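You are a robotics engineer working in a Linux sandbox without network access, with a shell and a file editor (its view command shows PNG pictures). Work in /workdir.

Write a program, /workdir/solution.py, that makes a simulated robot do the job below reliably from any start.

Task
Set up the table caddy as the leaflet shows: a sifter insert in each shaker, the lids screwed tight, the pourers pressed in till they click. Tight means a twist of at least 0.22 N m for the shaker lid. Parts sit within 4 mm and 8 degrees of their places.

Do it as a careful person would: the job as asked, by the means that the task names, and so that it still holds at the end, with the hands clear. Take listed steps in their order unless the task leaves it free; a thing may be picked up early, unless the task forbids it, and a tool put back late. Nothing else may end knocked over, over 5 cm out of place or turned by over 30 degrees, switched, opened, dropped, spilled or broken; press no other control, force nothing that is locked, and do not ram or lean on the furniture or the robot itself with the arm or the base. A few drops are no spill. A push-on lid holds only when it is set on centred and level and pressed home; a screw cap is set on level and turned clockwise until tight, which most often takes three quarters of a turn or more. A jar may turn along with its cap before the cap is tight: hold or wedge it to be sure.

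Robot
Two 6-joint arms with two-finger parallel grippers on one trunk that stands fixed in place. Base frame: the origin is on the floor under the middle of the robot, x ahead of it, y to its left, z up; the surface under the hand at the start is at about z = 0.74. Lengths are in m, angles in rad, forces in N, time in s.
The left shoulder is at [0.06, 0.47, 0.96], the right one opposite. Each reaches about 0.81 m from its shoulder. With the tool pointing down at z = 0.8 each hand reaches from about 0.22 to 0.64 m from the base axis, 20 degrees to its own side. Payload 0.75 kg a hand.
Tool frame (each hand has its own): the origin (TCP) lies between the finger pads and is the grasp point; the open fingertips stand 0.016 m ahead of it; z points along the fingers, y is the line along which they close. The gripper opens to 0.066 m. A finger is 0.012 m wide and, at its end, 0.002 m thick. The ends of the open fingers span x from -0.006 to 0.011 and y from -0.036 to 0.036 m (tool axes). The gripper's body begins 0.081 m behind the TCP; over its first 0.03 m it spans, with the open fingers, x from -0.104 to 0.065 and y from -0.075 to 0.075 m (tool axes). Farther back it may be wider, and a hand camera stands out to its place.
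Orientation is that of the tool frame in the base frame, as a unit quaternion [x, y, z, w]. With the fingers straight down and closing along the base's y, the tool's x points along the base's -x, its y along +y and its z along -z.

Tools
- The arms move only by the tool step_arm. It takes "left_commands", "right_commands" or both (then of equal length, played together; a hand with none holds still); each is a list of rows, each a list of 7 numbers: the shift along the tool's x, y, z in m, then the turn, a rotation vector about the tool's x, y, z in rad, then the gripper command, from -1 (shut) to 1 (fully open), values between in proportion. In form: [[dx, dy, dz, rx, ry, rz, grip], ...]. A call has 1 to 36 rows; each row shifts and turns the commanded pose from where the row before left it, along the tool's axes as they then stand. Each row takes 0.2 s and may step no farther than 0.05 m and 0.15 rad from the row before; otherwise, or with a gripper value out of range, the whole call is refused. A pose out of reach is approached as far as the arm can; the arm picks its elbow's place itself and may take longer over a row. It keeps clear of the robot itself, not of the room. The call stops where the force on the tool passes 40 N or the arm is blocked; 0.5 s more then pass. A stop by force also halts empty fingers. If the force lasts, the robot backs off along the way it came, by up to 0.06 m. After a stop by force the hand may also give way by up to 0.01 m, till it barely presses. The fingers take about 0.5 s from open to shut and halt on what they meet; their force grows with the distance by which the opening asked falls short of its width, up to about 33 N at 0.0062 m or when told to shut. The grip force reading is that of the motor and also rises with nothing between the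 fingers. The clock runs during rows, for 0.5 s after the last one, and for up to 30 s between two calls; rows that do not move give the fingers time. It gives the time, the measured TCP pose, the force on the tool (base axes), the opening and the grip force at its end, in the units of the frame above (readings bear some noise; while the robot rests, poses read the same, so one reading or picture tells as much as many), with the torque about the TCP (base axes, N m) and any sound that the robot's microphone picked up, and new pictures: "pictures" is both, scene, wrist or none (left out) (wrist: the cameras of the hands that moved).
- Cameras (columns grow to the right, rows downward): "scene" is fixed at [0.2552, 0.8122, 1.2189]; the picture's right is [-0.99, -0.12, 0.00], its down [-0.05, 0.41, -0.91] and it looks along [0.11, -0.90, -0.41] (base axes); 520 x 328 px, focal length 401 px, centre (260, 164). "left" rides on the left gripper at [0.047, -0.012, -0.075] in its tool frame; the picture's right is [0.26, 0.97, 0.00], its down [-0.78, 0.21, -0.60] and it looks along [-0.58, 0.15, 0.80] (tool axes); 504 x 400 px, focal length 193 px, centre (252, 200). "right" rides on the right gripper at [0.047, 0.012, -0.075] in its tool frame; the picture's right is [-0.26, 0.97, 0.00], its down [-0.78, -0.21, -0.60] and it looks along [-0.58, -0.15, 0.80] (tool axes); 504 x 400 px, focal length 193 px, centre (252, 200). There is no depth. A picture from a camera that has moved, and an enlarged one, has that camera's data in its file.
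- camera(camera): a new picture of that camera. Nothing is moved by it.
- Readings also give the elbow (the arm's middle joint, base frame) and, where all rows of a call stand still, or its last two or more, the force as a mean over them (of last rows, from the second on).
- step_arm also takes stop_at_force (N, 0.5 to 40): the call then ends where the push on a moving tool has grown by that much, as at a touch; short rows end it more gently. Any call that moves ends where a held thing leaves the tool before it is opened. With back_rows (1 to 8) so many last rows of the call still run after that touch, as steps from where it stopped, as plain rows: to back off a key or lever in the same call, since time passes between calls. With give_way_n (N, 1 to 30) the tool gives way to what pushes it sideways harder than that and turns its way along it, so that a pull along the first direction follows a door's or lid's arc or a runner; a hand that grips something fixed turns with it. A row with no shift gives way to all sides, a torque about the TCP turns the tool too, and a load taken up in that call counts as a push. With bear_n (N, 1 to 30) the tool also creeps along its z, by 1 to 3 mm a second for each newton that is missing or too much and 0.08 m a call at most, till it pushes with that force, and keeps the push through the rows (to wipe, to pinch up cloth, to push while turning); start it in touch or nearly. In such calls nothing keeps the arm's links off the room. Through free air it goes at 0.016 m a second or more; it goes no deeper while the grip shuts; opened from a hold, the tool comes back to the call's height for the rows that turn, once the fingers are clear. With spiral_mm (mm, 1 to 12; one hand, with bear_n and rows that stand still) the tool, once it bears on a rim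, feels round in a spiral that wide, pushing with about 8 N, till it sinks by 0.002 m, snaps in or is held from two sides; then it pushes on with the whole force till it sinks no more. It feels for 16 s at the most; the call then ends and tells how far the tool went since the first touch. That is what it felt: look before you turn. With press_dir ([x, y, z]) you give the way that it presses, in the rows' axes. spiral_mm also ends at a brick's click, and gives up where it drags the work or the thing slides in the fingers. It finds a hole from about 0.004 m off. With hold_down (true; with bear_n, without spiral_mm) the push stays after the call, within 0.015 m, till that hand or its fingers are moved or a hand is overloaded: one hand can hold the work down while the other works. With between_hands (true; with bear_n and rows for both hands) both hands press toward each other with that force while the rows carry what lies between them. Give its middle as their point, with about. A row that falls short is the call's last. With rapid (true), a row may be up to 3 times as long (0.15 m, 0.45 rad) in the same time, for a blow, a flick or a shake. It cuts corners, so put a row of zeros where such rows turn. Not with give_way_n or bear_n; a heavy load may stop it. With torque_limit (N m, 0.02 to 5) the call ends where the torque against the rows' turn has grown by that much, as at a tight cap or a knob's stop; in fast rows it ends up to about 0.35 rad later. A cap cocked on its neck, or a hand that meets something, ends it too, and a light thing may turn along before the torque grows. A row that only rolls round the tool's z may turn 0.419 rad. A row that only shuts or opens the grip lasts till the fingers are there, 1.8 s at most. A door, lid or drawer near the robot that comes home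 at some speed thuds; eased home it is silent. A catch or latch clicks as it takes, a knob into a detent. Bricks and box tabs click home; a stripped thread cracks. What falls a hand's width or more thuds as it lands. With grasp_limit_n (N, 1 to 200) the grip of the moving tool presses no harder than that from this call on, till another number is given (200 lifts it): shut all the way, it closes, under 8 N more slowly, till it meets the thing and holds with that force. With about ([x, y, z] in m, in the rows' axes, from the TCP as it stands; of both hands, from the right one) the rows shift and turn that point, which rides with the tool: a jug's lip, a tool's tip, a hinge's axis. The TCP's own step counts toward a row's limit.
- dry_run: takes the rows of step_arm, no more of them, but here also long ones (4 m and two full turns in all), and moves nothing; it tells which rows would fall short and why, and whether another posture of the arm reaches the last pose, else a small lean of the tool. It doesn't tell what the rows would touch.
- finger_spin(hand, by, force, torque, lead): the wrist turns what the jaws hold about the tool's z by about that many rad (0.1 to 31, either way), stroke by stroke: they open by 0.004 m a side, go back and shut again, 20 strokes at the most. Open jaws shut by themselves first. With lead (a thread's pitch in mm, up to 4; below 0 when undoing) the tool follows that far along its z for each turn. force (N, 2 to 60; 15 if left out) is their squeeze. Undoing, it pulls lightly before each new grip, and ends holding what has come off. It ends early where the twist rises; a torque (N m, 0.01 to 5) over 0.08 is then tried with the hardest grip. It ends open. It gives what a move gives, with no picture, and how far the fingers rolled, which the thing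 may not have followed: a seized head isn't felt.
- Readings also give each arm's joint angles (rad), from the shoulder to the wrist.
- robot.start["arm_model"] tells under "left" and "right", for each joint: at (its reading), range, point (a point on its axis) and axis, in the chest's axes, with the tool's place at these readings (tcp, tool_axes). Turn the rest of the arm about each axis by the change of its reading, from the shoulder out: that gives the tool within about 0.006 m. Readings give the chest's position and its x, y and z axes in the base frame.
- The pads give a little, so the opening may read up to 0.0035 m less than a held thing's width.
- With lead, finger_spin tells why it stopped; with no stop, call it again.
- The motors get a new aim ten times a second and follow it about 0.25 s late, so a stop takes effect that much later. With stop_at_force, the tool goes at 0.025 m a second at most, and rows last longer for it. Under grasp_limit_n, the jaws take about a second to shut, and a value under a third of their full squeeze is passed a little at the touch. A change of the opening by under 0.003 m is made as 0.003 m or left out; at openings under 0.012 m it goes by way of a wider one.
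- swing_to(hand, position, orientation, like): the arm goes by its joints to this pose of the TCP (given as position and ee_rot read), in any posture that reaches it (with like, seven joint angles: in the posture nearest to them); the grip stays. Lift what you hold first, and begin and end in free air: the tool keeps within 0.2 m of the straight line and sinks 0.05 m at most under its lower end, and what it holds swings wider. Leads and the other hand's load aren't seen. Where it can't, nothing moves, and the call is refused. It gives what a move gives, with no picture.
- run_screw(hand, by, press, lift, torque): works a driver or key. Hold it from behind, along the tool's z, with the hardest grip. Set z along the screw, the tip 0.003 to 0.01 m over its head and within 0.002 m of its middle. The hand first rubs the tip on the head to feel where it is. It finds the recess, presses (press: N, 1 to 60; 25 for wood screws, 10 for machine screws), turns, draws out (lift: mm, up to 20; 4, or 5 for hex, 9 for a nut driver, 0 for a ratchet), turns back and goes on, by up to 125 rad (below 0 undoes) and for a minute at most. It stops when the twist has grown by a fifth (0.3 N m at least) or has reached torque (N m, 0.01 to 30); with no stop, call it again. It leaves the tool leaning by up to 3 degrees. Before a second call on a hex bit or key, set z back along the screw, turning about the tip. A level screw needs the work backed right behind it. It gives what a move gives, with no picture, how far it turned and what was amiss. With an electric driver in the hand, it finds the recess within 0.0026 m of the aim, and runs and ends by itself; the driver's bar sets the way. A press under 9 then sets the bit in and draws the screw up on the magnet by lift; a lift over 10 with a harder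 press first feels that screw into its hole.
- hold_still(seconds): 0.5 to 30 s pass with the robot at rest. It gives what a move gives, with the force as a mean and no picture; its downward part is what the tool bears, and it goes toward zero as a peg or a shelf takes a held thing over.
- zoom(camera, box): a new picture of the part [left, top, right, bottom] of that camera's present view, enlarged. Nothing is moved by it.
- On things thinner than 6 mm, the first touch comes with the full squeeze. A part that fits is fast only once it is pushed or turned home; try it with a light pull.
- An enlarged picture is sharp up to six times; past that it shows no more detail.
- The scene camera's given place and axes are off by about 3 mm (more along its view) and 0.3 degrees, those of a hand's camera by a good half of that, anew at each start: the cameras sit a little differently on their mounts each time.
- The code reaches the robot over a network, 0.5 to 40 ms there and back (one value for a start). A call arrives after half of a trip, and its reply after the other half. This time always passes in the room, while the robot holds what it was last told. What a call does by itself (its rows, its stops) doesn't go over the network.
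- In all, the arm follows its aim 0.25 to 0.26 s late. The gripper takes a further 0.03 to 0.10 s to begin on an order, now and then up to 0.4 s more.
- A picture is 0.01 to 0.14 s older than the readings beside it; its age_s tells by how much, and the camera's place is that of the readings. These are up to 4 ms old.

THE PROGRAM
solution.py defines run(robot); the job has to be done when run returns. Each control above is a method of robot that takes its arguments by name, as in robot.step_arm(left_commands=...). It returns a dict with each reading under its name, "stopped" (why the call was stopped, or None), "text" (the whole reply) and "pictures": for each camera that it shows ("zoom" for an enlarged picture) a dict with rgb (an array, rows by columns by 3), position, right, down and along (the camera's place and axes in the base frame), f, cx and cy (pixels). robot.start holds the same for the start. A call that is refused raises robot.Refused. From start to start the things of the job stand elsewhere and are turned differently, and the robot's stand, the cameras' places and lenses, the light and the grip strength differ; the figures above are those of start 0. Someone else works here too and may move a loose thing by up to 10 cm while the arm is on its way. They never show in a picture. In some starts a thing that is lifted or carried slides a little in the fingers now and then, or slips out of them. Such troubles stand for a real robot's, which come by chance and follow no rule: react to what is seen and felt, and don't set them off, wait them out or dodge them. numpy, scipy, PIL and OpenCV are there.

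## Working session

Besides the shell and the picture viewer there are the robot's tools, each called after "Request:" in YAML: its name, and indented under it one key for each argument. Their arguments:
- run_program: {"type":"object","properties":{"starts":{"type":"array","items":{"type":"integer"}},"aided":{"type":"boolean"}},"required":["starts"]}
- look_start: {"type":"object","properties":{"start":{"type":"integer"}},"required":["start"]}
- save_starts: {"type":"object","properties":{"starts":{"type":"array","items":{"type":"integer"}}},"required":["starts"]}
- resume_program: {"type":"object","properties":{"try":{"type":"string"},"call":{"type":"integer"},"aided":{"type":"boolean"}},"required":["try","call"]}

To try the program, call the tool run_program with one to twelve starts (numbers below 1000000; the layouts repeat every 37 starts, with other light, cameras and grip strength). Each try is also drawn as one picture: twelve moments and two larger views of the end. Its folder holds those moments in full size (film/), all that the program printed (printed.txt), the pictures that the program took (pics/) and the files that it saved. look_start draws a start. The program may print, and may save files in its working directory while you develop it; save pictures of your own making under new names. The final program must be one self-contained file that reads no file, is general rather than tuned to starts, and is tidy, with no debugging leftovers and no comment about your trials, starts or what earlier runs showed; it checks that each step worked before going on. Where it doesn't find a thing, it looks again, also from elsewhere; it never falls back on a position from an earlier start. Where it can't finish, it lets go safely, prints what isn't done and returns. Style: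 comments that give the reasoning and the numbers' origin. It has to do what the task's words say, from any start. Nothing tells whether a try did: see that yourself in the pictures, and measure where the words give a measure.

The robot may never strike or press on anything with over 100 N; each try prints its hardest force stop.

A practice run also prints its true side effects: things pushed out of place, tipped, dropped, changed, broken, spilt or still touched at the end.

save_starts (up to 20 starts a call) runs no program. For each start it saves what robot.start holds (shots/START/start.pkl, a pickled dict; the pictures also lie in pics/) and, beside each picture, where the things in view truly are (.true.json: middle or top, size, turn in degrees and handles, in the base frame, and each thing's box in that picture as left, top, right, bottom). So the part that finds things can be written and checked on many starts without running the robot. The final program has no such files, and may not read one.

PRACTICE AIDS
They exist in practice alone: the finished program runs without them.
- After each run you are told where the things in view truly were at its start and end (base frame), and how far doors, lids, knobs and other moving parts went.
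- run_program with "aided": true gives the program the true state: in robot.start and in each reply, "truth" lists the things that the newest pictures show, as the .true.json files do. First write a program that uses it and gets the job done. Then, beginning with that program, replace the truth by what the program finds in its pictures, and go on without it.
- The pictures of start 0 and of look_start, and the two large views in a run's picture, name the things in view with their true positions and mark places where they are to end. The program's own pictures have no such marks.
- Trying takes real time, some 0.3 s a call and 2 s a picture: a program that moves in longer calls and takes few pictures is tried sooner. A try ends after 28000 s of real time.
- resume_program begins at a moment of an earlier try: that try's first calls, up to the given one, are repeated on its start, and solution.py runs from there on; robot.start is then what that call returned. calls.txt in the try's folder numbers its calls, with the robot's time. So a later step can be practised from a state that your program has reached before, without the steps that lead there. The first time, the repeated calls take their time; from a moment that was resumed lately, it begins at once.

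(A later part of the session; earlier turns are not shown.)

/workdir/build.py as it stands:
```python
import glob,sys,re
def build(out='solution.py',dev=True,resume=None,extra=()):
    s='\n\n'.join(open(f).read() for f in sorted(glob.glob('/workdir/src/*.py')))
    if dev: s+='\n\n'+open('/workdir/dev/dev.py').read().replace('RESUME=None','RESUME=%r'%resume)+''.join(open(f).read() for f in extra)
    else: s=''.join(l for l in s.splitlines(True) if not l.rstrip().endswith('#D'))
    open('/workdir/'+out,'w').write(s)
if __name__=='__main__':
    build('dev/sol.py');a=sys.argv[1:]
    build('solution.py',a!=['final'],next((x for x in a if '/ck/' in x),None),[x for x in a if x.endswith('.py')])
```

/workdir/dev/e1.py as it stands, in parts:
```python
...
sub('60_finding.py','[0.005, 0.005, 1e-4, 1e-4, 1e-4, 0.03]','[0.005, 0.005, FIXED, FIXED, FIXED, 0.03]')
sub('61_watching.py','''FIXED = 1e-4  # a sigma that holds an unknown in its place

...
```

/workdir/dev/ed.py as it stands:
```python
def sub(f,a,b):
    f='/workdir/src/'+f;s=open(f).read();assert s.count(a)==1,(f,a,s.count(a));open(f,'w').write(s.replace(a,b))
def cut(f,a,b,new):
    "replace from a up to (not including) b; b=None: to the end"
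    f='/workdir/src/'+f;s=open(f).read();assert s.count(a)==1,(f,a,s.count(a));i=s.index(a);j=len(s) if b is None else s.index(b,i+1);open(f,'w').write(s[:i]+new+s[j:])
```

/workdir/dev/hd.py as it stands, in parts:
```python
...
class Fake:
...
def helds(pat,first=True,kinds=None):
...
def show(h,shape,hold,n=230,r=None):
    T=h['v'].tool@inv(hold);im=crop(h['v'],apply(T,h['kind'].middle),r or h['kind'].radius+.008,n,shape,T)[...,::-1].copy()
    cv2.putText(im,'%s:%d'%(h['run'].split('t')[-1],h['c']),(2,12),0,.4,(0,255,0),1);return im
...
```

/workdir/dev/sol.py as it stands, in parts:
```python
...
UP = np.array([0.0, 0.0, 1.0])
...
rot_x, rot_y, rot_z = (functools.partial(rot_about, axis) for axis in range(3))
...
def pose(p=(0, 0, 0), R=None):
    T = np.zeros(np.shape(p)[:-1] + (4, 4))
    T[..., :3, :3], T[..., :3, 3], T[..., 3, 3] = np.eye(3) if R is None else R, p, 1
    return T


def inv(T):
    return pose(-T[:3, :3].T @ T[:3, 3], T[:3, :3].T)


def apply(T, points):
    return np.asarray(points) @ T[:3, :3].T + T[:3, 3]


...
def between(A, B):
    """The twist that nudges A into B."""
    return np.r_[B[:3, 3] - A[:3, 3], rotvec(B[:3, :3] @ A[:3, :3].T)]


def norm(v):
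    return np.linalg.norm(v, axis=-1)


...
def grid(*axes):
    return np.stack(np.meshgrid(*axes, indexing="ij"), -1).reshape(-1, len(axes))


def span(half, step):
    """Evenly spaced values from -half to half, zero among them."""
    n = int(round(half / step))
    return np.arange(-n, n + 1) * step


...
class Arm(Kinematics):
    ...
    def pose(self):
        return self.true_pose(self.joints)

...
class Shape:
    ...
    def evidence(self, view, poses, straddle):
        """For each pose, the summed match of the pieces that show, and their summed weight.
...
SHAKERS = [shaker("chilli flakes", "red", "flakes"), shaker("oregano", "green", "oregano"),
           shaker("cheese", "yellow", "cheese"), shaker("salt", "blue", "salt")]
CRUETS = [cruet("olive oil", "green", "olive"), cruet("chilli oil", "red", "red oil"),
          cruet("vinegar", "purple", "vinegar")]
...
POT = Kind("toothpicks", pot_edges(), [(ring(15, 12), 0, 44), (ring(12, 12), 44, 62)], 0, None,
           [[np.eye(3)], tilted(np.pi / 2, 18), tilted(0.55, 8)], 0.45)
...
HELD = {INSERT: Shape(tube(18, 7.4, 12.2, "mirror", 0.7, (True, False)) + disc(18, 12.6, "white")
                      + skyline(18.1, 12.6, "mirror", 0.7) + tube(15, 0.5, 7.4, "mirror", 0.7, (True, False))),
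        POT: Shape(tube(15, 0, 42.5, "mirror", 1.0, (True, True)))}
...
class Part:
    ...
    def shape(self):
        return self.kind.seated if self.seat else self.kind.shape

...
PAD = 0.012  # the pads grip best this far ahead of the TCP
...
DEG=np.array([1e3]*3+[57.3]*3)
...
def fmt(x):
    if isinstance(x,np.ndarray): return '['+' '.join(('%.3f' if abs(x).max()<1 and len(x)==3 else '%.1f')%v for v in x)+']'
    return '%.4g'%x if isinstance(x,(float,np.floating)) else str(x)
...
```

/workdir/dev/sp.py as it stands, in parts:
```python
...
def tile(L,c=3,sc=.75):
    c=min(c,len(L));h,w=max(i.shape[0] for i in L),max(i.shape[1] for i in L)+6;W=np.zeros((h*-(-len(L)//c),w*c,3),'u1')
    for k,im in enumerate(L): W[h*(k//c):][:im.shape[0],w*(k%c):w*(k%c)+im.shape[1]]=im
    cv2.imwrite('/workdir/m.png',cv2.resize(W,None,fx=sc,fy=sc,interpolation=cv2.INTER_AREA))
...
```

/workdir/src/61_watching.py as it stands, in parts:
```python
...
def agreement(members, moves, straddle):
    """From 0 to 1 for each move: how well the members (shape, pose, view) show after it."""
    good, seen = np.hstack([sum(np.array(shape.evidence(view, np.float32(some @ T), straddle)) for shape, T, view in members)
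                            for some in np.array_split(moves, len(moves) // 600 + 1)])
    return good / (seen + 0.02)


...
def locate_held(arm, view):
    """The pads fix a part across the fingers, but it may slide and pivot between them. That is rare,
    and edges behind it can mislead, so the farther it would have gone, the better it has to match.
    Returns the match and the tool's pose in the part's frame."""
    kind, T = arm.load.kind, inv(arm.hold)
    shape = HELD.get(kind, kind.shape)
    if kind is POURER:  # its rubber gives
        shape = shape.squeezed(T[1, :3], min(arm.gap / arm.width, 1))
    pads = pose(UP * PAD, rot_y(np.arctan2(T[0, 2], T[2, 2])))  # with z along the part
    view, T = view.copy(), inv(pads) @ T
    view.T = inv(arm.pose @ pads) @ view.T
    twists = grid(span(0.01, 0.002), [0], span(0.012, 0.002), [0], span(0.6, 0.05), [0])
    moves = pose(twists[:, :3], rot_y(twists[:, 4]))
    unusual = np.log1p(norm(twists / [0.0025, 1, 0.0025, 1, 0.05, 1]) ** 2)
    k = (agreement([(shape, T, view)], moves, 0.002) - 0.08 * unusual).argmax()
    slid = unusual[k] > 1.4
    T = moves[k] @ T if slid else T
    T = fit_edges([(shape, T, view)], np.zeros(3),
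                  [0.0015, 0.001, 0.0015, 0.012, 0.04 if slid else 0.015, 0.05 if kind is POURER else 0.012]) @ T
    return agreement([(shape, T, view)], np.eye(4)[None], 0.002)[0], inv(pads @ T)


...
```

View /workdir/m1.png

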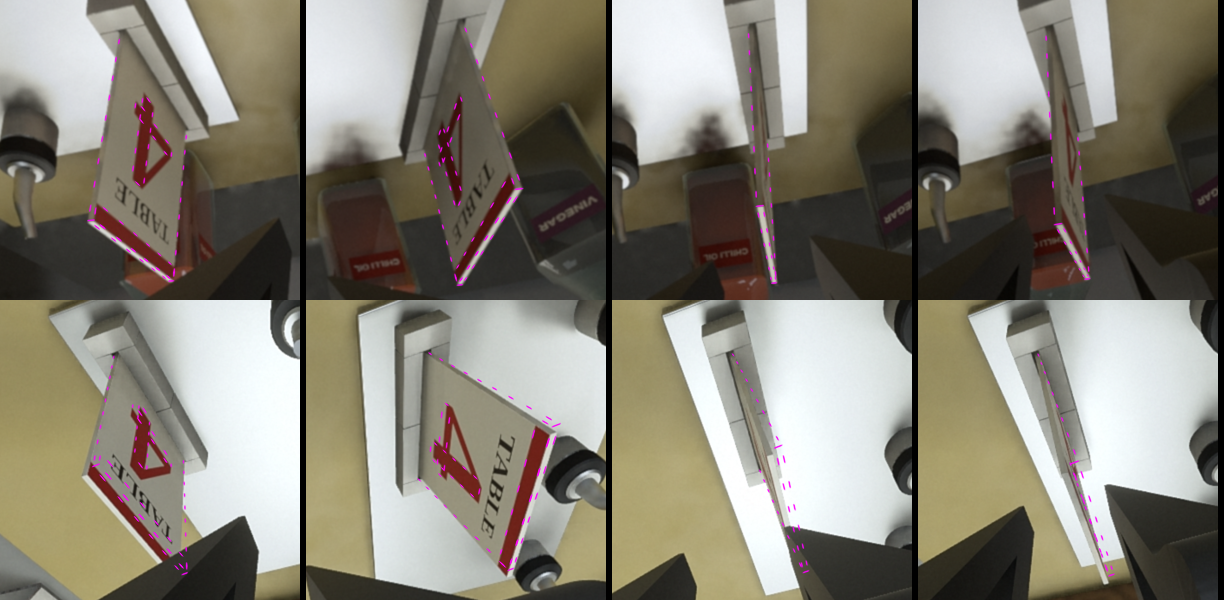

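View /workdir/m.png

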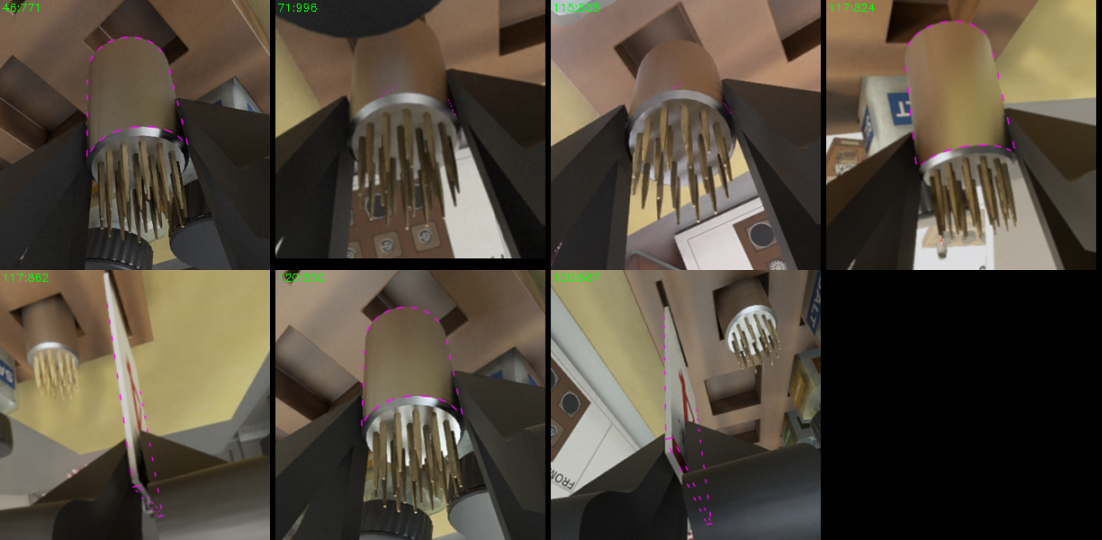

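```bash
cd /workdir/dev; export OMP_NUM_THREADS=1 OPENBLAS_NUM_THREADS=1
python3 - <<'E'
from ed import *
sub('61_watching.py','''    k = (agreement([(shape, T, view)], moves, 0.002) - 0.08 * unusual).argmax()
''','''    good, seen = shape.evidence(view, np.float32(moves @ T), 0.002)
    k = (good / (np.maximum(seen, seen[unusual.argmin()]) + 0.02) - 0.07 * unusual).argmax()  # showing less is no merit
''')
E
cd ..; python3 build.py; cd dev; cat > t24.py <<'E'
from hd import *
L=[];rng=np.random.default_rng(0);R={}
for h in helds('037,039',True,sys.argv[1:]):
    f=Fake(h['v'],h['kind'],h['hold'],h['gap'],h['w']);m,hold=locate_held(f,h['v'])
    e=between(inv(h['hold']),inv(hold))*DEG;errs=[]
    for d,a in((.004,0),(.008,0),(.002,.2)):
        f.hold=pose(UP*d*rng.choice([-1,1]))@hold@pose(UP*PAD)@pose(R=rot_y(a*rng.choice([-1,1])))@pose(-UP*PAD)
        errs.append(norm((inv(locate_held(f,h['v'])[1])-inv(hold))[:3,3])*1e3)
    R.setdefault(h['kind'].name if h['kind'].period!=np.pi/2 else 'bottle',[]).append([m,*abs(e),*(np.array(errs)<2)])
    if norm(e[:3])>4.5 or m<.3:
        print(h['run'],h['c'],'%.2f'%m,fmt(e));L+=[show(h,HELD.get(h['kind'],h['kind'].shape),hold,200)]
for k,r in R.items(): print(k,len(r),np.round(np.mean(r,0),2))
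tile(L[:18],6,.9)
E
python3 t24.py; python3 t4.py 37 40 45 46 51 57 2>&1 | cut -c1-200
```

```text
037_start46 2367 0.21 [-0.1 0.7 -0.9 -0.1 0.7 0.5]
037_start71 996 0.33 [-4.4 -0.3 -2.0 -0.2 0.1 0.1]
037_start73 269 0.29 [-1.0 0.2 -1.0 -0.1 -0.6 0.1]
037_start73 1387 0.11 [0.9 -0.6 -1.5 0.1 0.8 -0.3]
037_start73 1484 0.59 [2.0 -0.3 4.5 0.3 0.2 -0.0]
039_start112 233 0.21 [1.5 0.9 0.6 -0.3 0.7 0.2]
039_start112 275 0.25 [-0.3 -0.7 0.6 -0.3 -1.6 -0.5]
039_start113 299 0.27 [1.6 -1.7 -0.7 0.4 0.9 -0.2]
039_start115 343 0.30 [0.5 -1.0 -1.0 0.1 0.5 0.0]
039_start115 858 0.64 [-19.4 0.2 -1.0 -0.2 -21.1 -0.0]
039_start117 212 0.28 [-0.5 0.4 -0.5 -0.3 -0.3 0.3]
039_start117 325 0.28 [0.3 -1.7 -0.0 0.3 0.1 0.3]
039_start118 223 0.23 [0.2 -1.5 0.2 -0.2 -0.1 0.2]
039_start120 244 0.20 [-0.1 0.7 1.3 -0.6 -0.2 0.1]
039_start120 955 0.18 [0.9 0.9 -1.4 -0.3 0.5 -0.2]
039_start120 1012 0.63 [-52.7 2.0 30.3 -1.3 -29.6 0.9]
039_start122 244 0.27 [0.8 -1.2 1.2 0.2 1.1 -0.1]
039_start122 275 0.29 [-0.5 -0.6 -0.7 0.0 -1.2 -0.1]
bottle 91 [0.57 1.26 0.68 1.37 0.32 0.88 0.23 0.36 0.41 0.37]
insert 43 [0.68 0.86 0.5  0.78 0.12 0.45 0.08 0.7  0.35 0.16]
lid 28 [0.71 0.78 0.53 1.53 0.13 0.82 0.05 0.86 0.68 0.5 ]
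toothpicks 5 [0.45 5.34 0.45 1.22 0.19 4.6  0.06 0.4  0.   0.2 ]
card 2 [0.71 0.15 0.33 0.08 0.08 0.03 0.09 0.   0.   0.  ]
37 20 9s lid76/31 tos48*9!t31 chl67/89*4 MISS [] [] 1.9 [-0.032 -0.281 -0.04 ] [ 0.21  -0.033 -0.087]
40 20 10s oll50/89*3 vir40/89*3 int59/49*4 MISS [] [] 1.3 [-0.033 -0.281  0.04 ] [0.222 0.016 0.085]
45 20 12s sat51/89 chl61/89*4 tos65/90*2 MISS [] [] 1.3 [-0.031 -0.278  0.04 ] [ 0.204 -0.06  -0.126]
46 20 9s int67/45*3 sat66/89*5 chl61/89*3 MISS [] [] 1.3 [-0.029 -0.278  0.04 ] [ 0.19  -0.005 -0.033]
51 18 8s chs44 MISS ['sifter insert', 'olive oil cruet'] [(np.float64(0.93), 'insert', array([0.612, 0.239, 0.756])), (np.float64(0.74), 'insert', array([ 0.367, -0.316,  0.762])), (np.float64(0.59), 
57 20 12s vir48/89*6 tos61/90 MISS [] [] 1.4 [-0.032 -0.28   0.   ] [ 0.21  -0.037  0.063]
356732
```

```bash
cd /workdir/dev; export OMP_NUM_THREADS=1 OPENBLAS_NUM_THREADS=1
cat > t25.py <<'E'
from hd import *
L=[]
for h in helds('037,039',True,['toothpicks']):
    S=HELD[POT];v=h['v'];f=Fake(h['v'],h['kind'],h['hold'],h['gap'],h['w']);m,hold=locate_held(f,v)
    for H in(h['hold'],hold):
        T=v.tool@inv(H);print(h['run'],h['leg']['lean'],S.evidence(v,np.float32(T[None]),.002),fmt(apply(inv(T),v.eye)));L.append(show(h,POT.shape,H,250))
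tile(L,4,1)
E
python3 t25.py
```

```text
037_start46 0.3 (array([0.015]), array([0.088])) [-0.072 0.011 0.106]
037_start46 0.3 (array([0.043]), array([0.086])) [-0.074 0.012 0.104]
037_start71 0.15 (array([0.014]), array([0.076])) [-0.060 0.011 0.115]
037_start71 0.15 (array([0.027]), array([0.063])) [-0.065 0.012 0.112]
039_start115 -0.0 (array([0.007]), array([0.06])) [-0.046 0.010 0.125]
039_start115 -0.0 (array([0.04]), array([0.043])) [-0.017 0.010 0.139]
039_start117 0.6 (array([0.057]), array([0.105])) [-0.091 0.012 0.081]
039_start117 0.6 (array([0.057]), array([0.1])) [-0.091 0.012 0.081]
039_start120 0.3 (array([0.043]), array([0.087])) [-0.071 0.014 0.107]
039_start120 0.3 (array([0.043]), array([0.085])) [-0.073 0.015 0.105]
```

View /workdir/m.png

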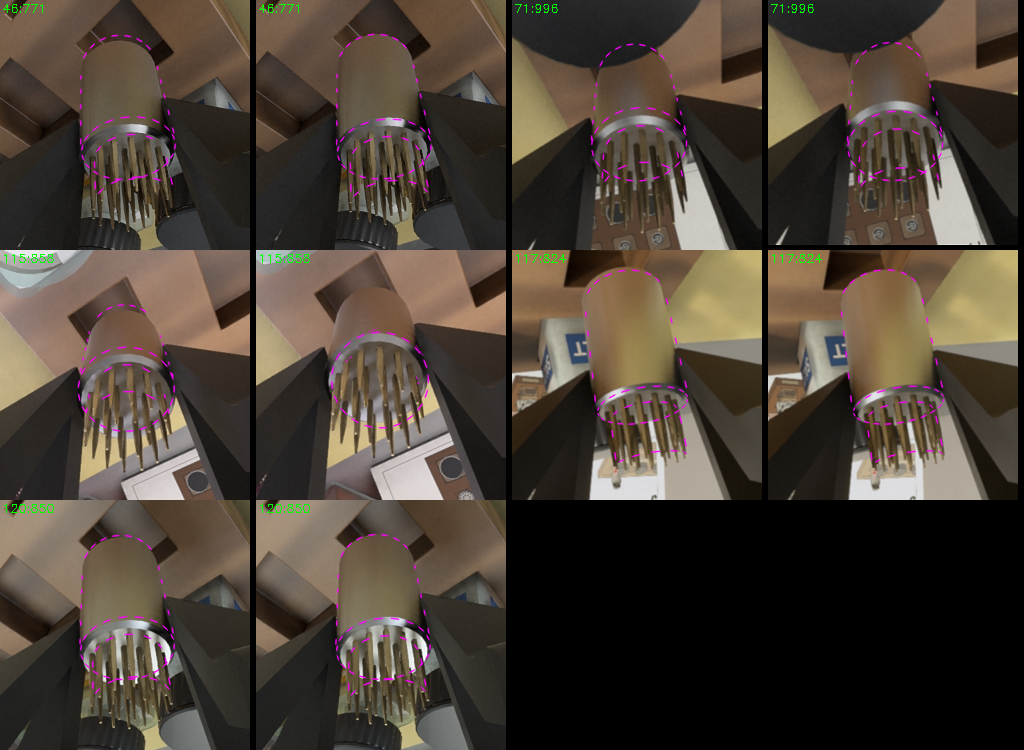

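```bash
cd /workdir/dev; export OMP_NUM_THREADS=1 OPENBLAS_NUM_THREADS=1
python3 - <<'E'
from ed import *
sub('61_watching.py','''    twists = grid(span(0.01, 0.002), [0], span(0.012, 0.002), [0], span(0.6, 0.05), [0])
''','''    pivot = 0.6 if kind in SHAKERS + CRUETS else 0.15  # only a bottle is heavy enough to swing far
    twists = grid(span(0.01, 0.002), [0], span(0.012, 0.002), [0], span(pivot, 0.05), [0])
''')
E
cd ..; python3 build.py; cd dev; python3 t24.py toothpicks; cd ..
```

```text
037_start71 996 0.33 [-4.4 -0.3 -2.0 -0.2 0.1 0.1]
039_start115 858 0.39 [-13.4 -0.6 7.8 -0.1 -6.0 0.0]
toothpicks 5 [0.4  4.14 0.53 2.57 0.17 1.57 0.06 0.4  0.   0.2 ]
```

Request:
run_program:
  starts: [123,124,125,126,127,128,129,130,131,132,133,134]

```text
start 123: the program ran to its end; ended at 2074 s after 1623 calls; force stops 0; side effects: none; picture: runs/040_start123/film.png
truly, at the start (base frame, m): wooden caddy block middle [0.51, -0.094, 0.768], turned -4.0 degrees; chilli flakes shaker middle [0.645, 0.307, 0.793], turned -90.0 degrees; sifter insert middle [0.565, 0.307, 0.76], turned -90.0 degrees; oregano shaker middle [0.645, 0.171, 0.793], turned -90.0 degrees; sifter insert middle [0.561, 0.223, 0.76], turned 93.0 degrees; hard cheese shaker middle [0.697, 0.373, 0.793], turned -153.0 degrees; sifter insert middle [0.388, 0.302, 0.76], turned -172.0 degrees; salt shaker middle [0.411, 0.402, 0.793], turned 44.0 degrees; sifter insert middle [0.485, 0.17, 0.76], turned 102.0 degrees; olive oil cruet middle [0.577, -0.45, 0.815], turned -76.0 degrees; chilli oil cruet middle [0.647, -0.458, 0.815], turned -68.0 degrees; vinegar cruet middle [0.45, -0.451, 0.815], turned 180.0 degrees; toothpick pot middle [0.667, -0.379, 0.785],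 turned 96.0 degrees; table card middle [0.553, -0.35, 0.808], turned -90.0 degrees; shaker lid middle [0.465, 0.262, 0.764], turned 145.0 degrees; shaker lid middle [0.377, 0.183, 0.761], turned -116.0 degrees
truly, at the end (base frame, m): wooden caddy block middle [0.468, -0.111, 0.767], turned -7.0 degrees; chilli flakes shaker middle [0.358, -0.139, 0.799], turned 171.0 degrees; oregano shaker middle [0.428, -0.148, 0.799], turned -99.0 degrees; hard cheese shaker middle [0.497, -0.156, 0.8], turned -9.0 degrees; salt shaker middle [0.567, -0.165, 0.801], turned 81.0 degrees; olive oil cruet middle [0.366, -0.068, 0.821], turned -7.0 degrees; chilli oil cruet middle [0.656, -0.542, 0.762], turned 96.0 degrees; vinegar cruet middle [0.505, -0.086, 0.822], turned -7.0 degrees; toothpick pot middle [0.574, -0.104, 0.793], turned -135.0 degrees; table card middle [0.579, -0.062, 0.812], turned -7.0 degrees; shaker lid middle [0.497, -0.156, 0.838], turned 91.0 degrees; shaker lid middle [0.566, -0.165, 0.839], turned -1.0 degrees; shaker lid middle [0.427, -0.148, 0.837], turned -117.0 degrees; shaker lid middle [0.358, -0.139, 0.837], turned -137.0 degrees; pourer middle [0.475, -0.37, 0.791], turned -90.0 degrees
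Not done: chilli oil, pourer of the olive oil, pourer of the chilli oil, pourer of the vinegar.
t 2074 cpu 54 4 troubles

start 124: the program ran to its end; ended at 1864 s after 1551 calls; force stops 0; side effects: none; picture: runs/040_start124/film.png
truly, at the start (base frame, m): wooden caddy block middle [0.525, -0.044, 0.768], turned -90.0 degrees; chilli flakes shaker middle [0.595, 0.307, 0.793], turned -90.0 degrees; sifter insert middle [0.515, 0.307, 0.76], turned -90.0 degrees; oregano shaker middle [0.577, 0.169, 0.793], turned 43.0 degrees; sifter insert middle [0.499, 0.17, 0.76], turned 127.0 degrees; hard cheese shaker middle [0.595, 0.375, 0.793], turned -90.0 degrees; sifter insert middle [0.494, 0.382, 0.76], turned 159.0 degrees; salt shaker middle [0.344, 0.157, 0.793], turned -172.0 degrees; sifter insert middle [0.515, 0.239, 0.76], turned -90.0 degrees; olive oil cruet middle [0.636, -0.425, 0.815], turned -162.0 degrees; chilli oil cruet middle [0.342, -0.136, 0.815], turned 13.0 degrees; vinegar cruet middle [0.547, -0.446, 0.815], turned 75.0 degrees; toothpick pot middle [0.365, -0.425, 0.785], turned 178.0 degrees; table card middle [0.503, -0.35, 0.808], turned -90.0 degrees; shaker lid middle [0.355, 0.359, 0.764], turned 130.0 degrees; shaker lid middle [0.327, 0.026, 0.761], turned -120.0 degrees
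truly, at the end (base frame, m): wooden caddy block middle [0.521, -0.041, 0.768], turned -91.0 degrees; chilli flakes shaker middle [0.48, 0.064, 0.801], turned -92.0 degrees; oregano shaker middle [0.479, -0.006, 0.801], turned -93.0 degrees; hard cheese shaker middle [0.478, -0.076, 0.801], turned 178.0 degrees; salt shaker middle [0.478, -0.145, 0.801], turned 177.0 degrees; olive oil cruet middle [0.551, 0.142, 0.79], turned 89.0 degrees; chilli oil cruet middle [0.551, -0.006, 0.823], turned -90.0 degrees; vinegar cruet middle [0.55, -0.076, 0.823], turned 89.0 degrees; toothpick pot middle [0.54, -0.146, 0.793], turned -48.0 degrees; table card middle [0.581, -0.146, 0.812], turned 89.0 degrees; shaker lid middle [0.478, -0.145, 0.839], turned -168.0 degrees; shaker lid middle [0.478, -0.076, 0.839], turned -2.0 degrees; shaker lid middle [0.479, -0.006, 0.839], turned 78.0 degrees; shaker lid middle [0.48, 0.064, 0.839], turned 46.0 degrees; pourer middle [0.55, -0.076, 0.9], turned -94.0 degrees; pourer middle [0.551, -0.006, 0.9], turned -88.0 degrees
Not done: pourer of the olive oil.
t 1864 cpu 45 2 troubles

start 125: the program ran to its end; ended at 2284 s after 1996 calls; force stops 0; side effects: none; picture: runs/040_start125/film.png
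truly, at the start (base frame, m): wooden caddy block middle [0.475, -0.12, 0.768], turned -90.0 degrees; chilli flakes shaker middle [0.545, 0.207, 0.793], turned -90.0 degrees; sifter insert middle [0.446, 0.214, 0.76], turned 81.0 degrees; oregano shaker middle [0.545, 0.071, 0.793], turned -90.0 degrees; sifter insert middle [0.465, 0.071, 0.76], turned -90.0 degrees; hard cheese shaker middle [0.288, 0.087, 0.793], turned -140.0 degrees; sifter insert middle [0.613, 0.235, 0.754], turned 114.0 degrees; salt shaker middle [0.5, 0.134, 0.793], turned -107.0 degrees; sifter insert middle [0.382, 0.097, 0.76], turned -163.0 degrees; olive oil cruet middle [0.593, -0.669, 0.762], turned 129.0 degrees; chilli oil cruet middle [0.545, -0.33, 0.815], turned -90.0 degrees; vinegar cruet middle [0.294, -0.351, 0.815], turned 44.0 degrees; toothpick pot middle [0.515, -0.528, 0.785], turned -65.0 degrees; table card middle [0.453, -0.45, 0.808], turned -90.0 degrees; shaker lid middle [0.471, 0.298, 0.764], turned 8.0 degrees; shaker lid middle [0.3, -0.034, 0.764], turned -39.0 degrees
truly, at the end (base frame, m): wooden caddy block middle [0.475, -0.119, 0.768], turned -90.0 degrees; chilli flakes shaker middle [0.432, -0.014, 0.801], turned -92.0 degrees; oregano shaker middle [0.433, -0.084, 0.801], turned 178.0 degrees; hard cheese shaker middle [0.433, -0.154, 0.801], turned 178.0 degrees; sifter insert middle [0.615, 0.235, 0.754], turned 116.0 degrees; salt shaker middle [0.432, -0.224, 0.801], turned 91.0 degrees; olive oil cruet middle [0.593, -0.669, 0.762], turned 129.0 degrees; chilli oil cruet middle [0.504, -0.084, 0.823], turned -90.0 degrees; vinegar cruet middle [0.327, -0.164, 0.815], turned 76.0 degrees; toothpick pot middle [0.495, -0.224, 0.793],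 turned -65.0 degrees; table card middle [0.544, -0.165, 0.783], turned -101.0 degrees; shaker lid middle [0.471, 0.298, 0.764], turned 8.0 degrees; shaker lid middle [0.432, -0.014, 0.839], turned 24.0 degrees; shaker lid middle [0.433, -0.084, 0.839], turned -140.0 degrees; shaker lid middle [0.433, -0.154, 0.839], turned -165.0 degrees; pourer middle [0.375, -0.33, 0.791], turned -90.0 degrees
Not done: insert of the salt, lid of the salt, card, olive oil, vinegar, pourer of the olive oil, pourer of the chilli oil, pourer of the vinegar.
t 2284 cpu 64 12 troubles

start 126: the program ran to its end; ended at 1631 s after 1302 calls; force stops 0; side effects: none; picture: runs/040_start126/film.png
truly, at the start (base frame, m): wooden caddy block middle [0.475, -0.02, 0.768], turned -90.0 degrees; chilli flakes shaker middle [0.545, 0.307, 0.793], turned -90.0 degrees; sifter insert middle [0.401, 0.305, 0.76], turned 75.0 degrees; oregano shaker middle [0.545, 0.171, 0.793], turned -90.0 degrees; sifter insert middle [0.407, 0.205, 0.76], turned -78.0 degrees; hard cheese shaker middle [0.423, 0.395, 0.793], turned 38.0 degrees; sifter insert middle [0.346, 0.389, 0.76], turned 115.0 degrees; salt shaker middle [0.545, 0.239, 0.793], turned -90.0 degrees; sifter insert middle [0.465, 0.239, 0.76], turned -90.0 degrees; olive oil cruet middle [0.697, -0.329, 0.762], turned 84.0 degrees; chilli oil cruet middle [0.545, -0.23, 0.815], turned -90.0 degrees; vinegar cruet middle [0.286, -0.307, 0.815], turned 40.0 degrees; toothpick pot middle [0.415, -0.43, 0.785], turned 144.0 degrees; table card middle [0.453, -0.35, 0.808], turned -90.0 degrees; shaker lid middle [0.616, 0.285, 0.759], turned -60.0 degrees; shaker lid middle [0.313, -0.053, 0.764], turned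 64.0 degrees
truly, at the end (base frame, m): wooden caddy block middle [0.472, -0.018, 0.768], turned -91.0 degrees; chilli flakes shaker middle [0.431, 0.088, 0.801], turned -93.0 degrees; oregano shaker middle [0.43, 0.018, 0.801], turned -93.0 degrees; hard cheese shaker middle [0.43, -0.052, 0.801], turned 89.0 degrees; salt shaker middle [0.429, -0.122, 0.801], turned 87.0 degrees; olive oil cruet middle [0.681, -0.4, 0.762], turned 85.0 degrees; chilli oil cruet middle [0.545, -0.23, 0.815], turned -90.0 degrees; vinegar cruet middle [0.306, -0.067, 0.776], turned -178.0 degrees; toothpick pot middle [0.492, -0.122, 0.793], turned 123.0 degrees; table card middle [0.533, -0.124, 0.812], turned -91.0 degrees; shaker lid middle [0.431, 0.088, 0.839], turned -123.0 degrees; shaker lid middle [0.43, -0.052, 0.839], turned 173.0 degrees; shaker lid middle [0.43, 0.018, 0.839], turned 50.0 degrees; shaker lid middle [0.429, -0.122, 0.839], turned 29.0 degrees; pourer middle [0.375, -0.23, 0.791], turned -91.0 degrees; pourer middle [0.374, -0.3, 0.791], turned -90.0 degrees
Not done: olive oil, chilli oil, vinegar, pourer of the olive oil, pourer of the chilli oil, pourer of the vinegar.
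t 1631 cpu 41 5 troubles

start 127: the program ran to its end; ended at 1696 s after 1372 calls; force stops 1, the hardest at 44 N; side effects: none; picture: runs/040_start127/film.png
truly, at the start (base frame, m): wooden caddy block middle [0.49, -0.035, 0.768], turned 100.0 degrees; chilli flakes shaker middle [0.545, 0.307, 0.793], turned -90.0 degrees; sifter insert middle [0.483, 0.244, 0.76], turned 167.0 degrees; oregano shaker middle [0.545, 0.171, 0.793], turned -90.0 degrees; sifter insert middle [0.465, 0.171, 0.76], turned -90.0 degrees; hard cheese shaker middle [0.545, 0.375, 0.793], turned -90.0 degrees; sifter insert middle [0.299, 0.381, 0.76], turned -177.0 degrees; salt shaker middle [0.545, 0.239, 0.793], turned -90.0 degrees; sifter insert middle [0.274, 0.155, 0.753], turned 52.0 degrees; olive oil cruet middle [0.584, -0.413, 0.815], turned -62.0 degrees; chilli oil cruet middle [0.714, -0.27, 0.762], turned 101.0 degrees; vinegar cruet middle [0.533, -0.337, 0.815], turned -144.0 degrees; toothpick pot middle [0.469, -0.44, 0.785], turned 17.0 degrees; table card middle [0.453, -0.35, 0.808], turned -90.0 degrees; shaker lid middle [0.293, 0.26, 0.764], turned -103.0 degrees; shaker lid middle [0.316, 0.002, 0.764], turned -33.0 degrees
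truly, at the end (base frame, m): wooden caddy block middle [0.489, -0.035, 0.768], turned 100.0 degrees; chilli flakes shaker middle [0.549, -0.131, 0.801], turned -171.0 degrees; oregano shaker middle [0.537, -0.062, 0.801], turned -171.0 degrees; hard cheese shaker middle [0.524, 0.007, 0.801], turned -81.0 degrees; salt shaker middle [0.512, 0.076, 0.801], turned -82.0 degrees; olive oil cruet middle [0.376, -0.172, 0.785], turned -49.0 degrees; chilli oil cruet middle [0.714, -0.27, 0.762], turned 101.0 degrees; vinegar cruet middle [0.533, -0.337, 0.815], turned -144.0 degrees; toothpick pot middle [0.452, 0.066, 0.793], turned 28.0 degrees; table card middle [0.409, 0.059, 0.812], turned -80.0 degrees; shaker lid middle [0.537, -0.062, 0.839], turned -17.0 degrees; shaker lid middle [0.549, -0.131, 0.839], turned -111.0 degrees; shaker lid middle [0.512, 0.076, 0.839], turned -93.0 degrees; shaker lid middle [0.524, 0.007, 0.839], turned -141.0 degrees; pourer middle [0.374, -0.23, 0.791], turned -90.0 degrees; pourer middle [0.375, -0.3, 0.791], turned -90.0 degrees
Not done: olive oil, chilli oil, vinegar, pourer of the olive oil, pourer of the chilli oil, pourer of the vinegar.
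t 1696 cpu 55 2 troubles

start 128: the program ran to its end; ended at 1736 s after 1541 calls; force stops 11, the hardest at 44 N; side effects: none; picture: runs/040_start128/film.png
truly, at the start (base frame, m): wooden caddy block middle [0.472, -0.033, 0.768], turned 92.0 degrees; chilli flakes shaker middle [0.545, 0.307, 0.793], turned -90.0 degrees; sifter insert middle [0.448, 0.263, 0.76], turned 122.0 degrees; oregano shaker middle [0.545, 0.171, 0.793], turned -90.0 degrees; sifter insert middle [0.465, 0.171, 0.76], turned -90.0 degrees; hard cheese shaker middle [0.545, 0.375, 0.793], turned -90.0 degrees; sifter insert middle [0.614, 0.372, 0.754], turned -48.0 degrees; salt shaker middle [0.324, 0.118, 0.793], turned -90.0 degrees; sifter insert middle [0.412, 0.383, 0.76], turned 96.0 degrees; olive oil cruet middle [0.586, -0.314, 0.815], turned 104.0 degrees; chilli oil cruet middle [0.403, -0.454, 0.815], turned 96.0 degrees; vinegar cruet middle [0.287, -0.254, 0.815], turned -83.0 degrees; toothpick pot middle [0.566, -0.417, 0.785], turned 40.0 degrees; table card middle [0.453, -0.35, 0.808], turned -90.0 degrees; shaker lid middle [0.277, 0.053, 0.761], turned 99.0 degrees; shaker lid middle [0.287, -0.096, 0.764], turned 22.0 degrees
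truly, at the end (base frame, m): wooden caddy block middle [0.47, -0.031, 0.768], turned 92.0 degrees; chilli flakes shaker middle [0.515, -0.134, 0.801], turned -178.0 degrees; oregano shaker middle [0.513, -0.065, 0.801], turned 180.0 degrees; hard cheese shaker middle [0.51, 0.005, 0.801], turned -90.0 degrees; sifter insert middle [0.616, 0.372, 0.753], turned -41.0 degrees; salt shaker middle [0.508, 0.075, 0.801], turned 0.0 degrees; olive oil cruet middle [0.444, -0.137, 0.823], turned -178.0 degrees; chilli oil cruet middle [0.44, -0.067, 0.823], turned 93.0 degrees; vinegar cruet middle [0.439, 0.003, 0.823], turned -178.0 degrees; toothpick pot middle [0.447, 0.074, 0.793], turned 41.0 degrees; table card middle [0.403, 0.073, 0.812], turned 92.0 degrees; shaker lid middle [0.276, 0.053, 0.76], turned 100.0 degrees; shaker lid middle [0.513, -0.065, 0.839], turned -106.0 degrees; shaker lid middle [0.508, 0.075, 0.839], turned 28.0 degrees; shaker lid middle [0.51, 0.005, 0.839], turned 109.0 degrees; pourer middle [0.45, -0.105, 0.858], turned 103.0 degrees
Not done: insert of the chilli flakes, lid of the chilli flakes, pourer of the olive oil, pourer of the chilli oil, pourer of the vinegar.
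t 1736 cpu 46 13 troubles

start 129: the program ran to its end; ended at 1460 s after 1224 calls; force stops 0; side effects: none; picture: runs/040_start129/film.png
truly, at the start (base frame, m): wooden caddy block middle [0.475, -0.12, 0.768], turned -90.0 degrees; chilli flakes shaker middle [0.545, 0.207, 0.793], turned -90.0 degrees; sifter insert middle [0.476, 0.185, 0.76], turned 174.0 degrees; oregano shaker middle [0.544, 0.11, 0.793], turned -33.0 degrees; sifter insert middle [0.422, 0.129, 0.76], turned -92.0 degrees; hard cheese shaker middle [0.525, 0.285, 0.793], turned -55.0 degrees; sifter insert middle [0.454, 0.289, 0.76], turned -116.0 degrees; salt shaker middle [0.342, 0.248, 0.793], turned 80.0 degrees; sifter insert middle [0.276, 0.157, 0.754], turned 82.0 degrees; olive oil cruet middle [0.569, -0.463, 0.815], turned -28.0 degrees; chilli oil cruet middle [0.561, -0.549, 0.815], turned 98.0 degrees; vinegar cruet middle [0.307, -0.319, 0.815], turned -166.0 degrees; toothpick pot middle [0.317, -0.409, 0.785], turned 72.0 degrees; table card middle [0.453, -0.45, 0.808], turned -90.0 degrees; shaker lid middle [0.29, -0.006, 0.764], turned -122.0 degrees; shaker lid middle [0.385, 0.071, 0.764], turned -90.0 degrees
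truly, at the end (base frame, m): wooden caddy block middle [0.475, -0.12, 0.768], turned -90.0 degrees; chilli flakes shaker middle [0.433, -0.015, 0.801], turned -92.0 degrees; oregano shaker middle [0.433, -0.085, 0.801], turned -92.0 degrees; sifter insert middle [0.433, -0.085, 0.839], turned -52.0 degrees; hard cheese shaker middle [0.433, -0.155, 0.801], turned 177.0 degrees; sifter insert middle [0.432, -0.155, 0.839], turned 148.0 degrees; salt shaker middle [0.433, -0.225, 0.801], turned -1.0 degrees; sifter insert middle [0.275, 0.158, 0.754], turned 82.0 degrees; olive oil cruet middle [0.506, -0.015, 0.823], turned 90.0 degrees; chilli oil cruet middle [0.505, -0.086, 0.823], turned 90.0 degrees; vinegar cruet middle [0.505, -0.156, 0.823], turned 0.0 degrees; toothpick pot middle [0.494, -0.225, 0.793], turned 86.0 degrees; table card middle [0.541, -0.225, 0.812], turned -90.0 degrees; shaker lid middle [0.433, -0.085, 0.839], turned 160.0 degrees; shaker lid middle [0.433, -0.155, 0.839], turned -178.0 degrees; shaker lid middle [0.618, 0.237, 0.759], turned 59.0 degrees
Not done: insert of the salt, lid of the salt.
t 1460 cpu 39 0 troubles

start 130: the program ran to its end; ended at 1648 s after 1283 calls; force stops 0; side effects: none; picture: runs/040_start130/film.png
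truly, at the start (base frame, m): wooden caddy block middle [0.475, -0.02, 0.768], turned -90.0 degrees; chilli flakes shaker middle [0.545, 0.307, 0.793], turned -90.0 degrees; sifter insert middle [0.465, 0.307, 0.76], turned -90.0 degrees; oregano shaker middle [0.545, 0.171, 0.793], turned -90.0 degrees; sifter insert middle [0.455, 0.214, 0.76], turned 165.0 degrees; hard cheese shaker middle [0.479, 0.376, 0.793], turned -179.0 degrees; sifter insert middle [0.299, 0.22, 0.76], turned -80.0 degrees; salt shaker middle [0.545, 0.239, 0.793], turned -90.0 degrees; sifter insert middle [0.298, 0.415, 0.76], turned 86.0 degrees; olive oil cruet middle [0.291, -0.263, 0.815], turned -144.0 degrees; chilli oil cruet middle [0.525, -0.449, 0.815], turned 106.0 degrees; vinegar cruet middle [0.6, -0.436, 0.815], turned 48.0 degrees; toothpick pot middle [0.359, -0.447, 0.785], turned -154.0 degrees; table card middle [0.453, -0.35, 0.808], turned -90.0 degrees; shaker lid middle [0.307, 0.089, 0.764], turned 91.0 degrees; shaker lid middle [0.277, -0.045, 0.761], turned 64.0 degrees
truly, at the end (base frame, m): wooden caddy block middle [0.472, -0.018, 0.768], turned -91.0 degrees; chilli flakes shaker middle [0.432, 0.088, 0.801], turned 86.0 degrees; oregano shaker middle [0.431, 0.018, 0.801], turned -94.0 degrees; hard cheese shaker middle [0.43, -0.052, 0.801], turned -3.0 degrees; salt shaker middle [0.429, -0.122, 0.801], turned 177.0 degrees; sifter insert middle [0.428, -0.123, 0.839], turned -132.0 degrees; olive oil cruet middle [0.504, 0.087, 0.823], turned 89.0 degrees; chilli oil cruet middle [0.503, 0.016, 0.823], turned 179.0 degrees; vinegar cruet middle [0.502, -0.054, 0.823], turned 0.0 degrees; toothpick pot middle [0.49, -0.124, 0.793], turned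 40.0 degrees; table card middle [0.537, -0.125, 0.812], turned -91.0 degrees; shaker lid middle [0.432, 0.088, 0.839], turned 123.0 degrees; shaker lid middle [0.429, -0.122, 0.839], turned -57.0 degrees; shaker lid middle [0.43, -0.052, 0.839], turned 154.0 degrees; shaker lid middle [0.431, 0.018, 0.839], turned 65.0 degrees; pourer middle [0.502, -0.054, 0.9], turned -85.0 degrees
Not done: pourer of the olive oil, pourer of the chilli oil.
t 1648 cpu 41 16 troubles

start 131: the program ran to its end; ended at 1724 s after 1318 calls; force stops 0; side effects: none; picture: runs/040_start131/film.png
truly, at the start (base frame, m): wooden caddy block middle [0.44, -0.051, 0.767], turned 0.0 degrees; chilli flakes shaker middle [0.595, 0.307, 0.793], turned -90.0 degrees; sifter insert middle [0.458, 0.274, 0.76], turned -44.0 degrees; oregano shaker middle [0.602, 0.155, 0.793], turned 135.0 degrees; sifter insert middle [0.526, 0.165, 0.76], turned 152.0 degrees; hard cheese shaker middle [0.595, 0.375, 0.793], turned -90.0 degrees; sifter insert middle [0.502, 0.362, 0.76], turned -137.0 degrees; salt shaker middle [0.629, 0.234, 0.793], turned 95.0 degrees; sifter insert middle [0.538, 0.231, 0.76], turned 89.0 degrees; olive oil cruet middle [0.644, -0.392, 0.815], turned -10.0 degrees; chilli oil cruet middle [0.595, -0.23, 0.815], turned -90.0 degrees; vinegar cruet middle [0.662, -0.564, 0.762], turned -178.0 degrees; toothpick pot middle [0.444, -0.513, 0.755], turned 1.0 degrees; table card middle [0.503, -0.35, 0.808], turned -90.0 degrees; shaker lid middle [0.345, 0.398, 0.764], turned 116.0 degrees; shaker lid middle [0.441, 0.122, 0.764], turned 47.0 degrees
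truly, at the end (base frame, m): wooden caddy block middle [0.435, -0.048, 0.767], turned -2.0 degrees; chilli flakes shaker middle [0.328, -0.086, 0.799], turned -95.0 degrees; oregano shaker middle [0.398, -0.089, 0.8], turned 86.0 degrees; hard cheese shaker middle [0.468, -0.092, 0.8], turned 175.0 degrees; salt shaker middle [0.538, -0.094, 0.801], turned 85.0 degrees; olive oil cruet middle [0.33, -0.015, 0.821], turned 88.0 degrees; chilli oil cruet middle [0.4, -0.018, 0.822], turned -2.0 degrees; vinegar cruet middle [0.676, -0.589, 0.762], turned 152.0 degrees; toothpick pot middle [0.399, 0.108, 0.769], turned 179.0 degrees; table card middle [0.542, 0.009, 0.812], turned -2.0 degrees; shaker lid middle [0.538, -0.094, 0.839], turned 146.0 degrees; shaker lid middle [0.398, -0.089, 0.837], turned -26.0 degrees; shaker lid middle [0.468, -0.092, 0.838], turned 124.0 degrees; shaker lid middle [0.328, -0.086, 0.837], turned 121.0 degrees; pourer middle [0.33, -0.015, 0.898], turned 51.0 degrees; pourer middle [0.4, -0.018, 0.898], turned -6.0 degrees
Not done: toothpicks, vinegar, pourer of the vinegar.
t 1724 cpu 70 13 troubles

start 132: the program ran to its end; ended at 1112 s after 940 calls; force stops 0; side effects: none; picture: runs/040_start132/film.png
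truly, at the start (base frame, m): wooden caddy block middle [0.475, -0.02, 0.768], turned -90.0 degrees; chilli flakes shaker middle [0.545, 0.307, 0.793], turned -90.0 degrees; sifter insert middle [0.435, 0.315, 0.76], turned -136.0 degrees; oregano shaker middle [0.545, 0.171, 0.793], turned -90.0 degrees; sifter insert middle [0.465, 0.171, 0.76], turned -90.0 degrees; hard cheese shaker middle [0.677, 0.319, 0.762], turned -106.0 degrees; sifter insert middle [0.357, 0.272, 0.76], turned 175.0 degrees; salt shaker middle [0.294, 0.158, 0.793], turned -128.0 degrees; sifter insert middle [0.465, 0.239, 0.76], turned -90.0 degrees; olive oil cruet middle [0.304, -0.41, 0.815], turned 175.0 degrees; chilli oil cruet middle [0.545, -0.23, 0.815], turned -90.0 degrees; vinegar cruet middle [0.591, -0.343, 0.815], turned 19.0 degrees; toothpick pot middle [0.301, -0.115, 0.785], turned 171.0 degrees; shaker lid middle [0.317, 0.031, 0.764], turned -90.0 degrees; shaker lid middle [0.372, 0.195, 0.764], turned 139.0 degrees; shaker lid middle [0.289, 0.317, 0.764], turned -155.0 degrees
truly, at the end (base frame, m): wooden caddy block middle [0.474, -0.021, 0.768], turned -90.0 degrees; chilli flakes shaker middle [0.544, 0.308, 0.793], turned -87.0 degrees; sifter insert middle [0.435, 0.315, 0.76], turned -136.0 degrees; oregano shaker middle [0.545, 0.171, 0.793], turned -90.0 degrees; sifter insert middle [0.465, 0.171, 0.76], turned -90.0 degrees; hard cheese shaker middle [0.677, 0.319, 0.762], turned -106.0 degrees; sifter insert middle [0.359, 0.281, 0.76], turned 178.0 degrees; salt shaker middle [0.362, 0.192, 0.776], turned -34.0 degrees; sifter insert middle [0.465, 0.239, 0.76], turned -90.0 degrees; olive oil cruet middle [0.504, 0.084, 0.823], turned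 -2.0 degrees; chilli oil cruet middle [0.503, 0.013, 0.823], turned -90.0 degrees; vinegar cruet middle [0.503, -0.057, 0.823], turned -1.0 degrees; toothpick pot middle [0.301, -0.115, 0.785], turned 171.0 degrees; shaker lid middle [0.317, 0.031, 0.764], turned -90.0 degrees; shaker lid middle [0.401, 0.221, 0.764], turned 141.0 degrees; shaker lid middle [0.289, 0.317, 0.764], turned -155.0 degrees
Not done: chilli flakes, oregano, cheese, salt, insert of the chilli flakes, insert of the oregano, insert of the cheese, insert of the salt, lid of the chilli flakes, lid of the oregano, lid of the cheese, lid of the salt, toothpicks.
t 1112 cpu 89 0 troubles

start 133: the program ran to its end; ended at 1439 s after 1138 calls; force stops 0; side effects: none; picture: runs/040_start133/film.png
truly, at the start (base frame, m): wooden caddy block middle [0.458, -0.046, 0.768], turned 89.0 degrees; chilli flakes shaker middle [0.545, 0.307, 0.793], turned -90.0 degrees; sifter insert middle [0.465, 0.307, 0.76], turned -90.0 degrees; oregano shaker middle [0.545, 0.171, 0.793], turned -90.0 degrees; sifter insert middle [0.465, 0.171, 0.76], turned -90.0 degrees; hard cheese shaker middle [0.345, 0.173, 0.793], turned -163.0 degrees; sifter insert middle [0.323, 0.347, 0.76], turned -30.0 degrees; salt shaker middle [0.6, 0.385, 0.793], turned -157.0 degrees; sifter insert middle [0.616, 0.279, 0.753], turned 98.0 degrees; olive oil cruet middle [0.3, -0.401, 0.815], turned -150.0 degrees; chilli oil cruet middle [0.584, -0.56, 0.762], turned 67.0 degrees; vinegar cruet middle [0.288, -0.325, 0.815], turned -43.0 degrees; toothpick pot middle [0.313, -0.151, 0.785], turned 129.0 degrees; table card middle [0.453, -0.35, 0.808], turned -90.0 degrees; shaker lid middle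 [0.305, 0.088, 0.764], turned -159.0 degrees; shaker lid middle [0.466, 0.234, 0.764], turned 148.0 degrees
truly, at the end (base frame, m): wooden caddy block middle [0.456, -0.044, 0.768], turned 90.0 degrees; chilli flakes shaker middle [0.498, -0.149, 0.801], turned 177.0 degrees; oregano shaker middle [0.498, -0.079, 0.801], turned 178.0 degrees; hard cheese shaker middle [0.498, -0.009, 0.801], turned -93.0 degrees; salt shaker middle [0.498, 0.061, 0.801], turned 89.0 degrees; olive oil cruet middle [0.426, -0.148, 0.823], turned 89.0 degrees; chilli oil cruet middle [0.426, -0.079, 0.823], turned 89.0 degrees; vinegar cruet middle [0.426, -0.009, 0.823], turned 180.0 degrees; toothpick pot middle [0.437, 0.062, 0.793], turned 39.0 degrees; table card middle [0.393, 0.062, 0.812], turned -90.0 degrees; shaker lid middle [0.498, -0.149, 0.839], turned -172.0 degrees; shaker lid middle [0.498, -0.009, 0.839], turned 76.0 degrees; shaker lid middle [0.498, 0.061, 0.839], turned 175.0 degrees; shaker lid middle [0.498, -0.079, 0.839], turned -65.0 degrees; pourer middle [0.375, -0.23, 0.791], turned -90.0 degrees; pourer middle [0.458, -0.11, 0.794], turned 8.0 degrees
Not done: pourer of the olive oil, pourer of the chilli oil, pourer of the vinegar.
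t 1439 cpu 56 17 troubles

start 134: the program ran to its end; ended at 1576 s after 1274 calls; force stops 0; side effects: none; picture: runs/040_start134/film.png
truly, at the start (base frame, m): wooden caddy block middle [0.525, -0.02, 0.768], turned -90.0 degrees; chilli flakes shaker middle [0.579, 0.273, 0.793], turned -108.0 degrees; sifter insert middle [0.515, 0.307, 0.76], turned -90.0 degrees; oregano shaker middle [0.598, 0.19, 0.793], turned -166.0 degrees; sifter insert middle [0.515, 0.171, 0.76], turned -90.0 degrees; hard cheese shaker middle [0.632, 0.372, 0.793], turned -163.0 degrees; sifter insert middle [0.327, 0.286, 0.755], turned 96.0 degrees; salt shaker middle [0.346, 0.211, 0.793], turned -3.0 degrees; sifter insert middle [0.355, 0.376, 0.76], turned -137.0 degrees; olive oil cruet middle [0.628, -0.453, 0.815], turned -112.0 degrees; chilli oil cruet middle [0.37, -0.102, 0.815], turned 97.0 degrees; vinegar cruet middle [0.529, -0.458, 0.815], turned 52.0 degrees; toothpick pot middle [0.34, -0.206, 0.785], turned 87.0 degrees; table card middle [0.503, -0.35, 0.808], turned -90.0 degrees; shaker lid middle [0.424, 0.336, 0.764], turned -166.0 degrees; shaker lid middle [0.406, 0.15, 0.764], turned -83.0 degrees
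truly, at the end (base frame, m): wooden caddy block middle [0.523, -0.018, 0.768], turned -90.0 degrees; chilli flakes shaker middle [0.481, 0.087, 0.801], turned 177.0 degrees; oregano shaker middle [0.481, 0.017, 0.801], turned 88.0 degrees; hard cheese shaker middle [0.48, -0.054, 0.801], turned 89.0 degrees; sifter insert middle [0.326, 0.286, 0.754], turned 98.0 degrees; salt shaker middle [0.48, -0.124, 0.801], turned 179.0 degrees; olive oil cruet middle [0.552, 0.087, 0.823], turned 90.0 degrees; chilli oil cruet middle [0.553, 0.016, 0.823], turned 179.0 degrees; vinegar cruet middle [0.553, -0.054, 0.823], turned 90.0 degrees; table card middle [0.586, -0.124, 0.812], turned 90.0 degrees; shaker lid middle [0.48, -0.054, 0.839], turned 50.0 degrees; shaker lid middle [0.481, 0.087, 0.839], turned 177.0 degrees; shaker lid middle [0.53, 0.389, 0.764], turned -128.0 degrees; shaker lid middle [0.481, 0.017, 0.839], turned -34.0 degrees; pourer middle [0.552, 0.087, 0.9], turned -89.0 degrees; pourer middle [0.553, -0.054, 0.9], turned -93.0 degrees
Not done: insert of the salt, lid of the salt.
t 1576 cpu 44 0 troubles
```

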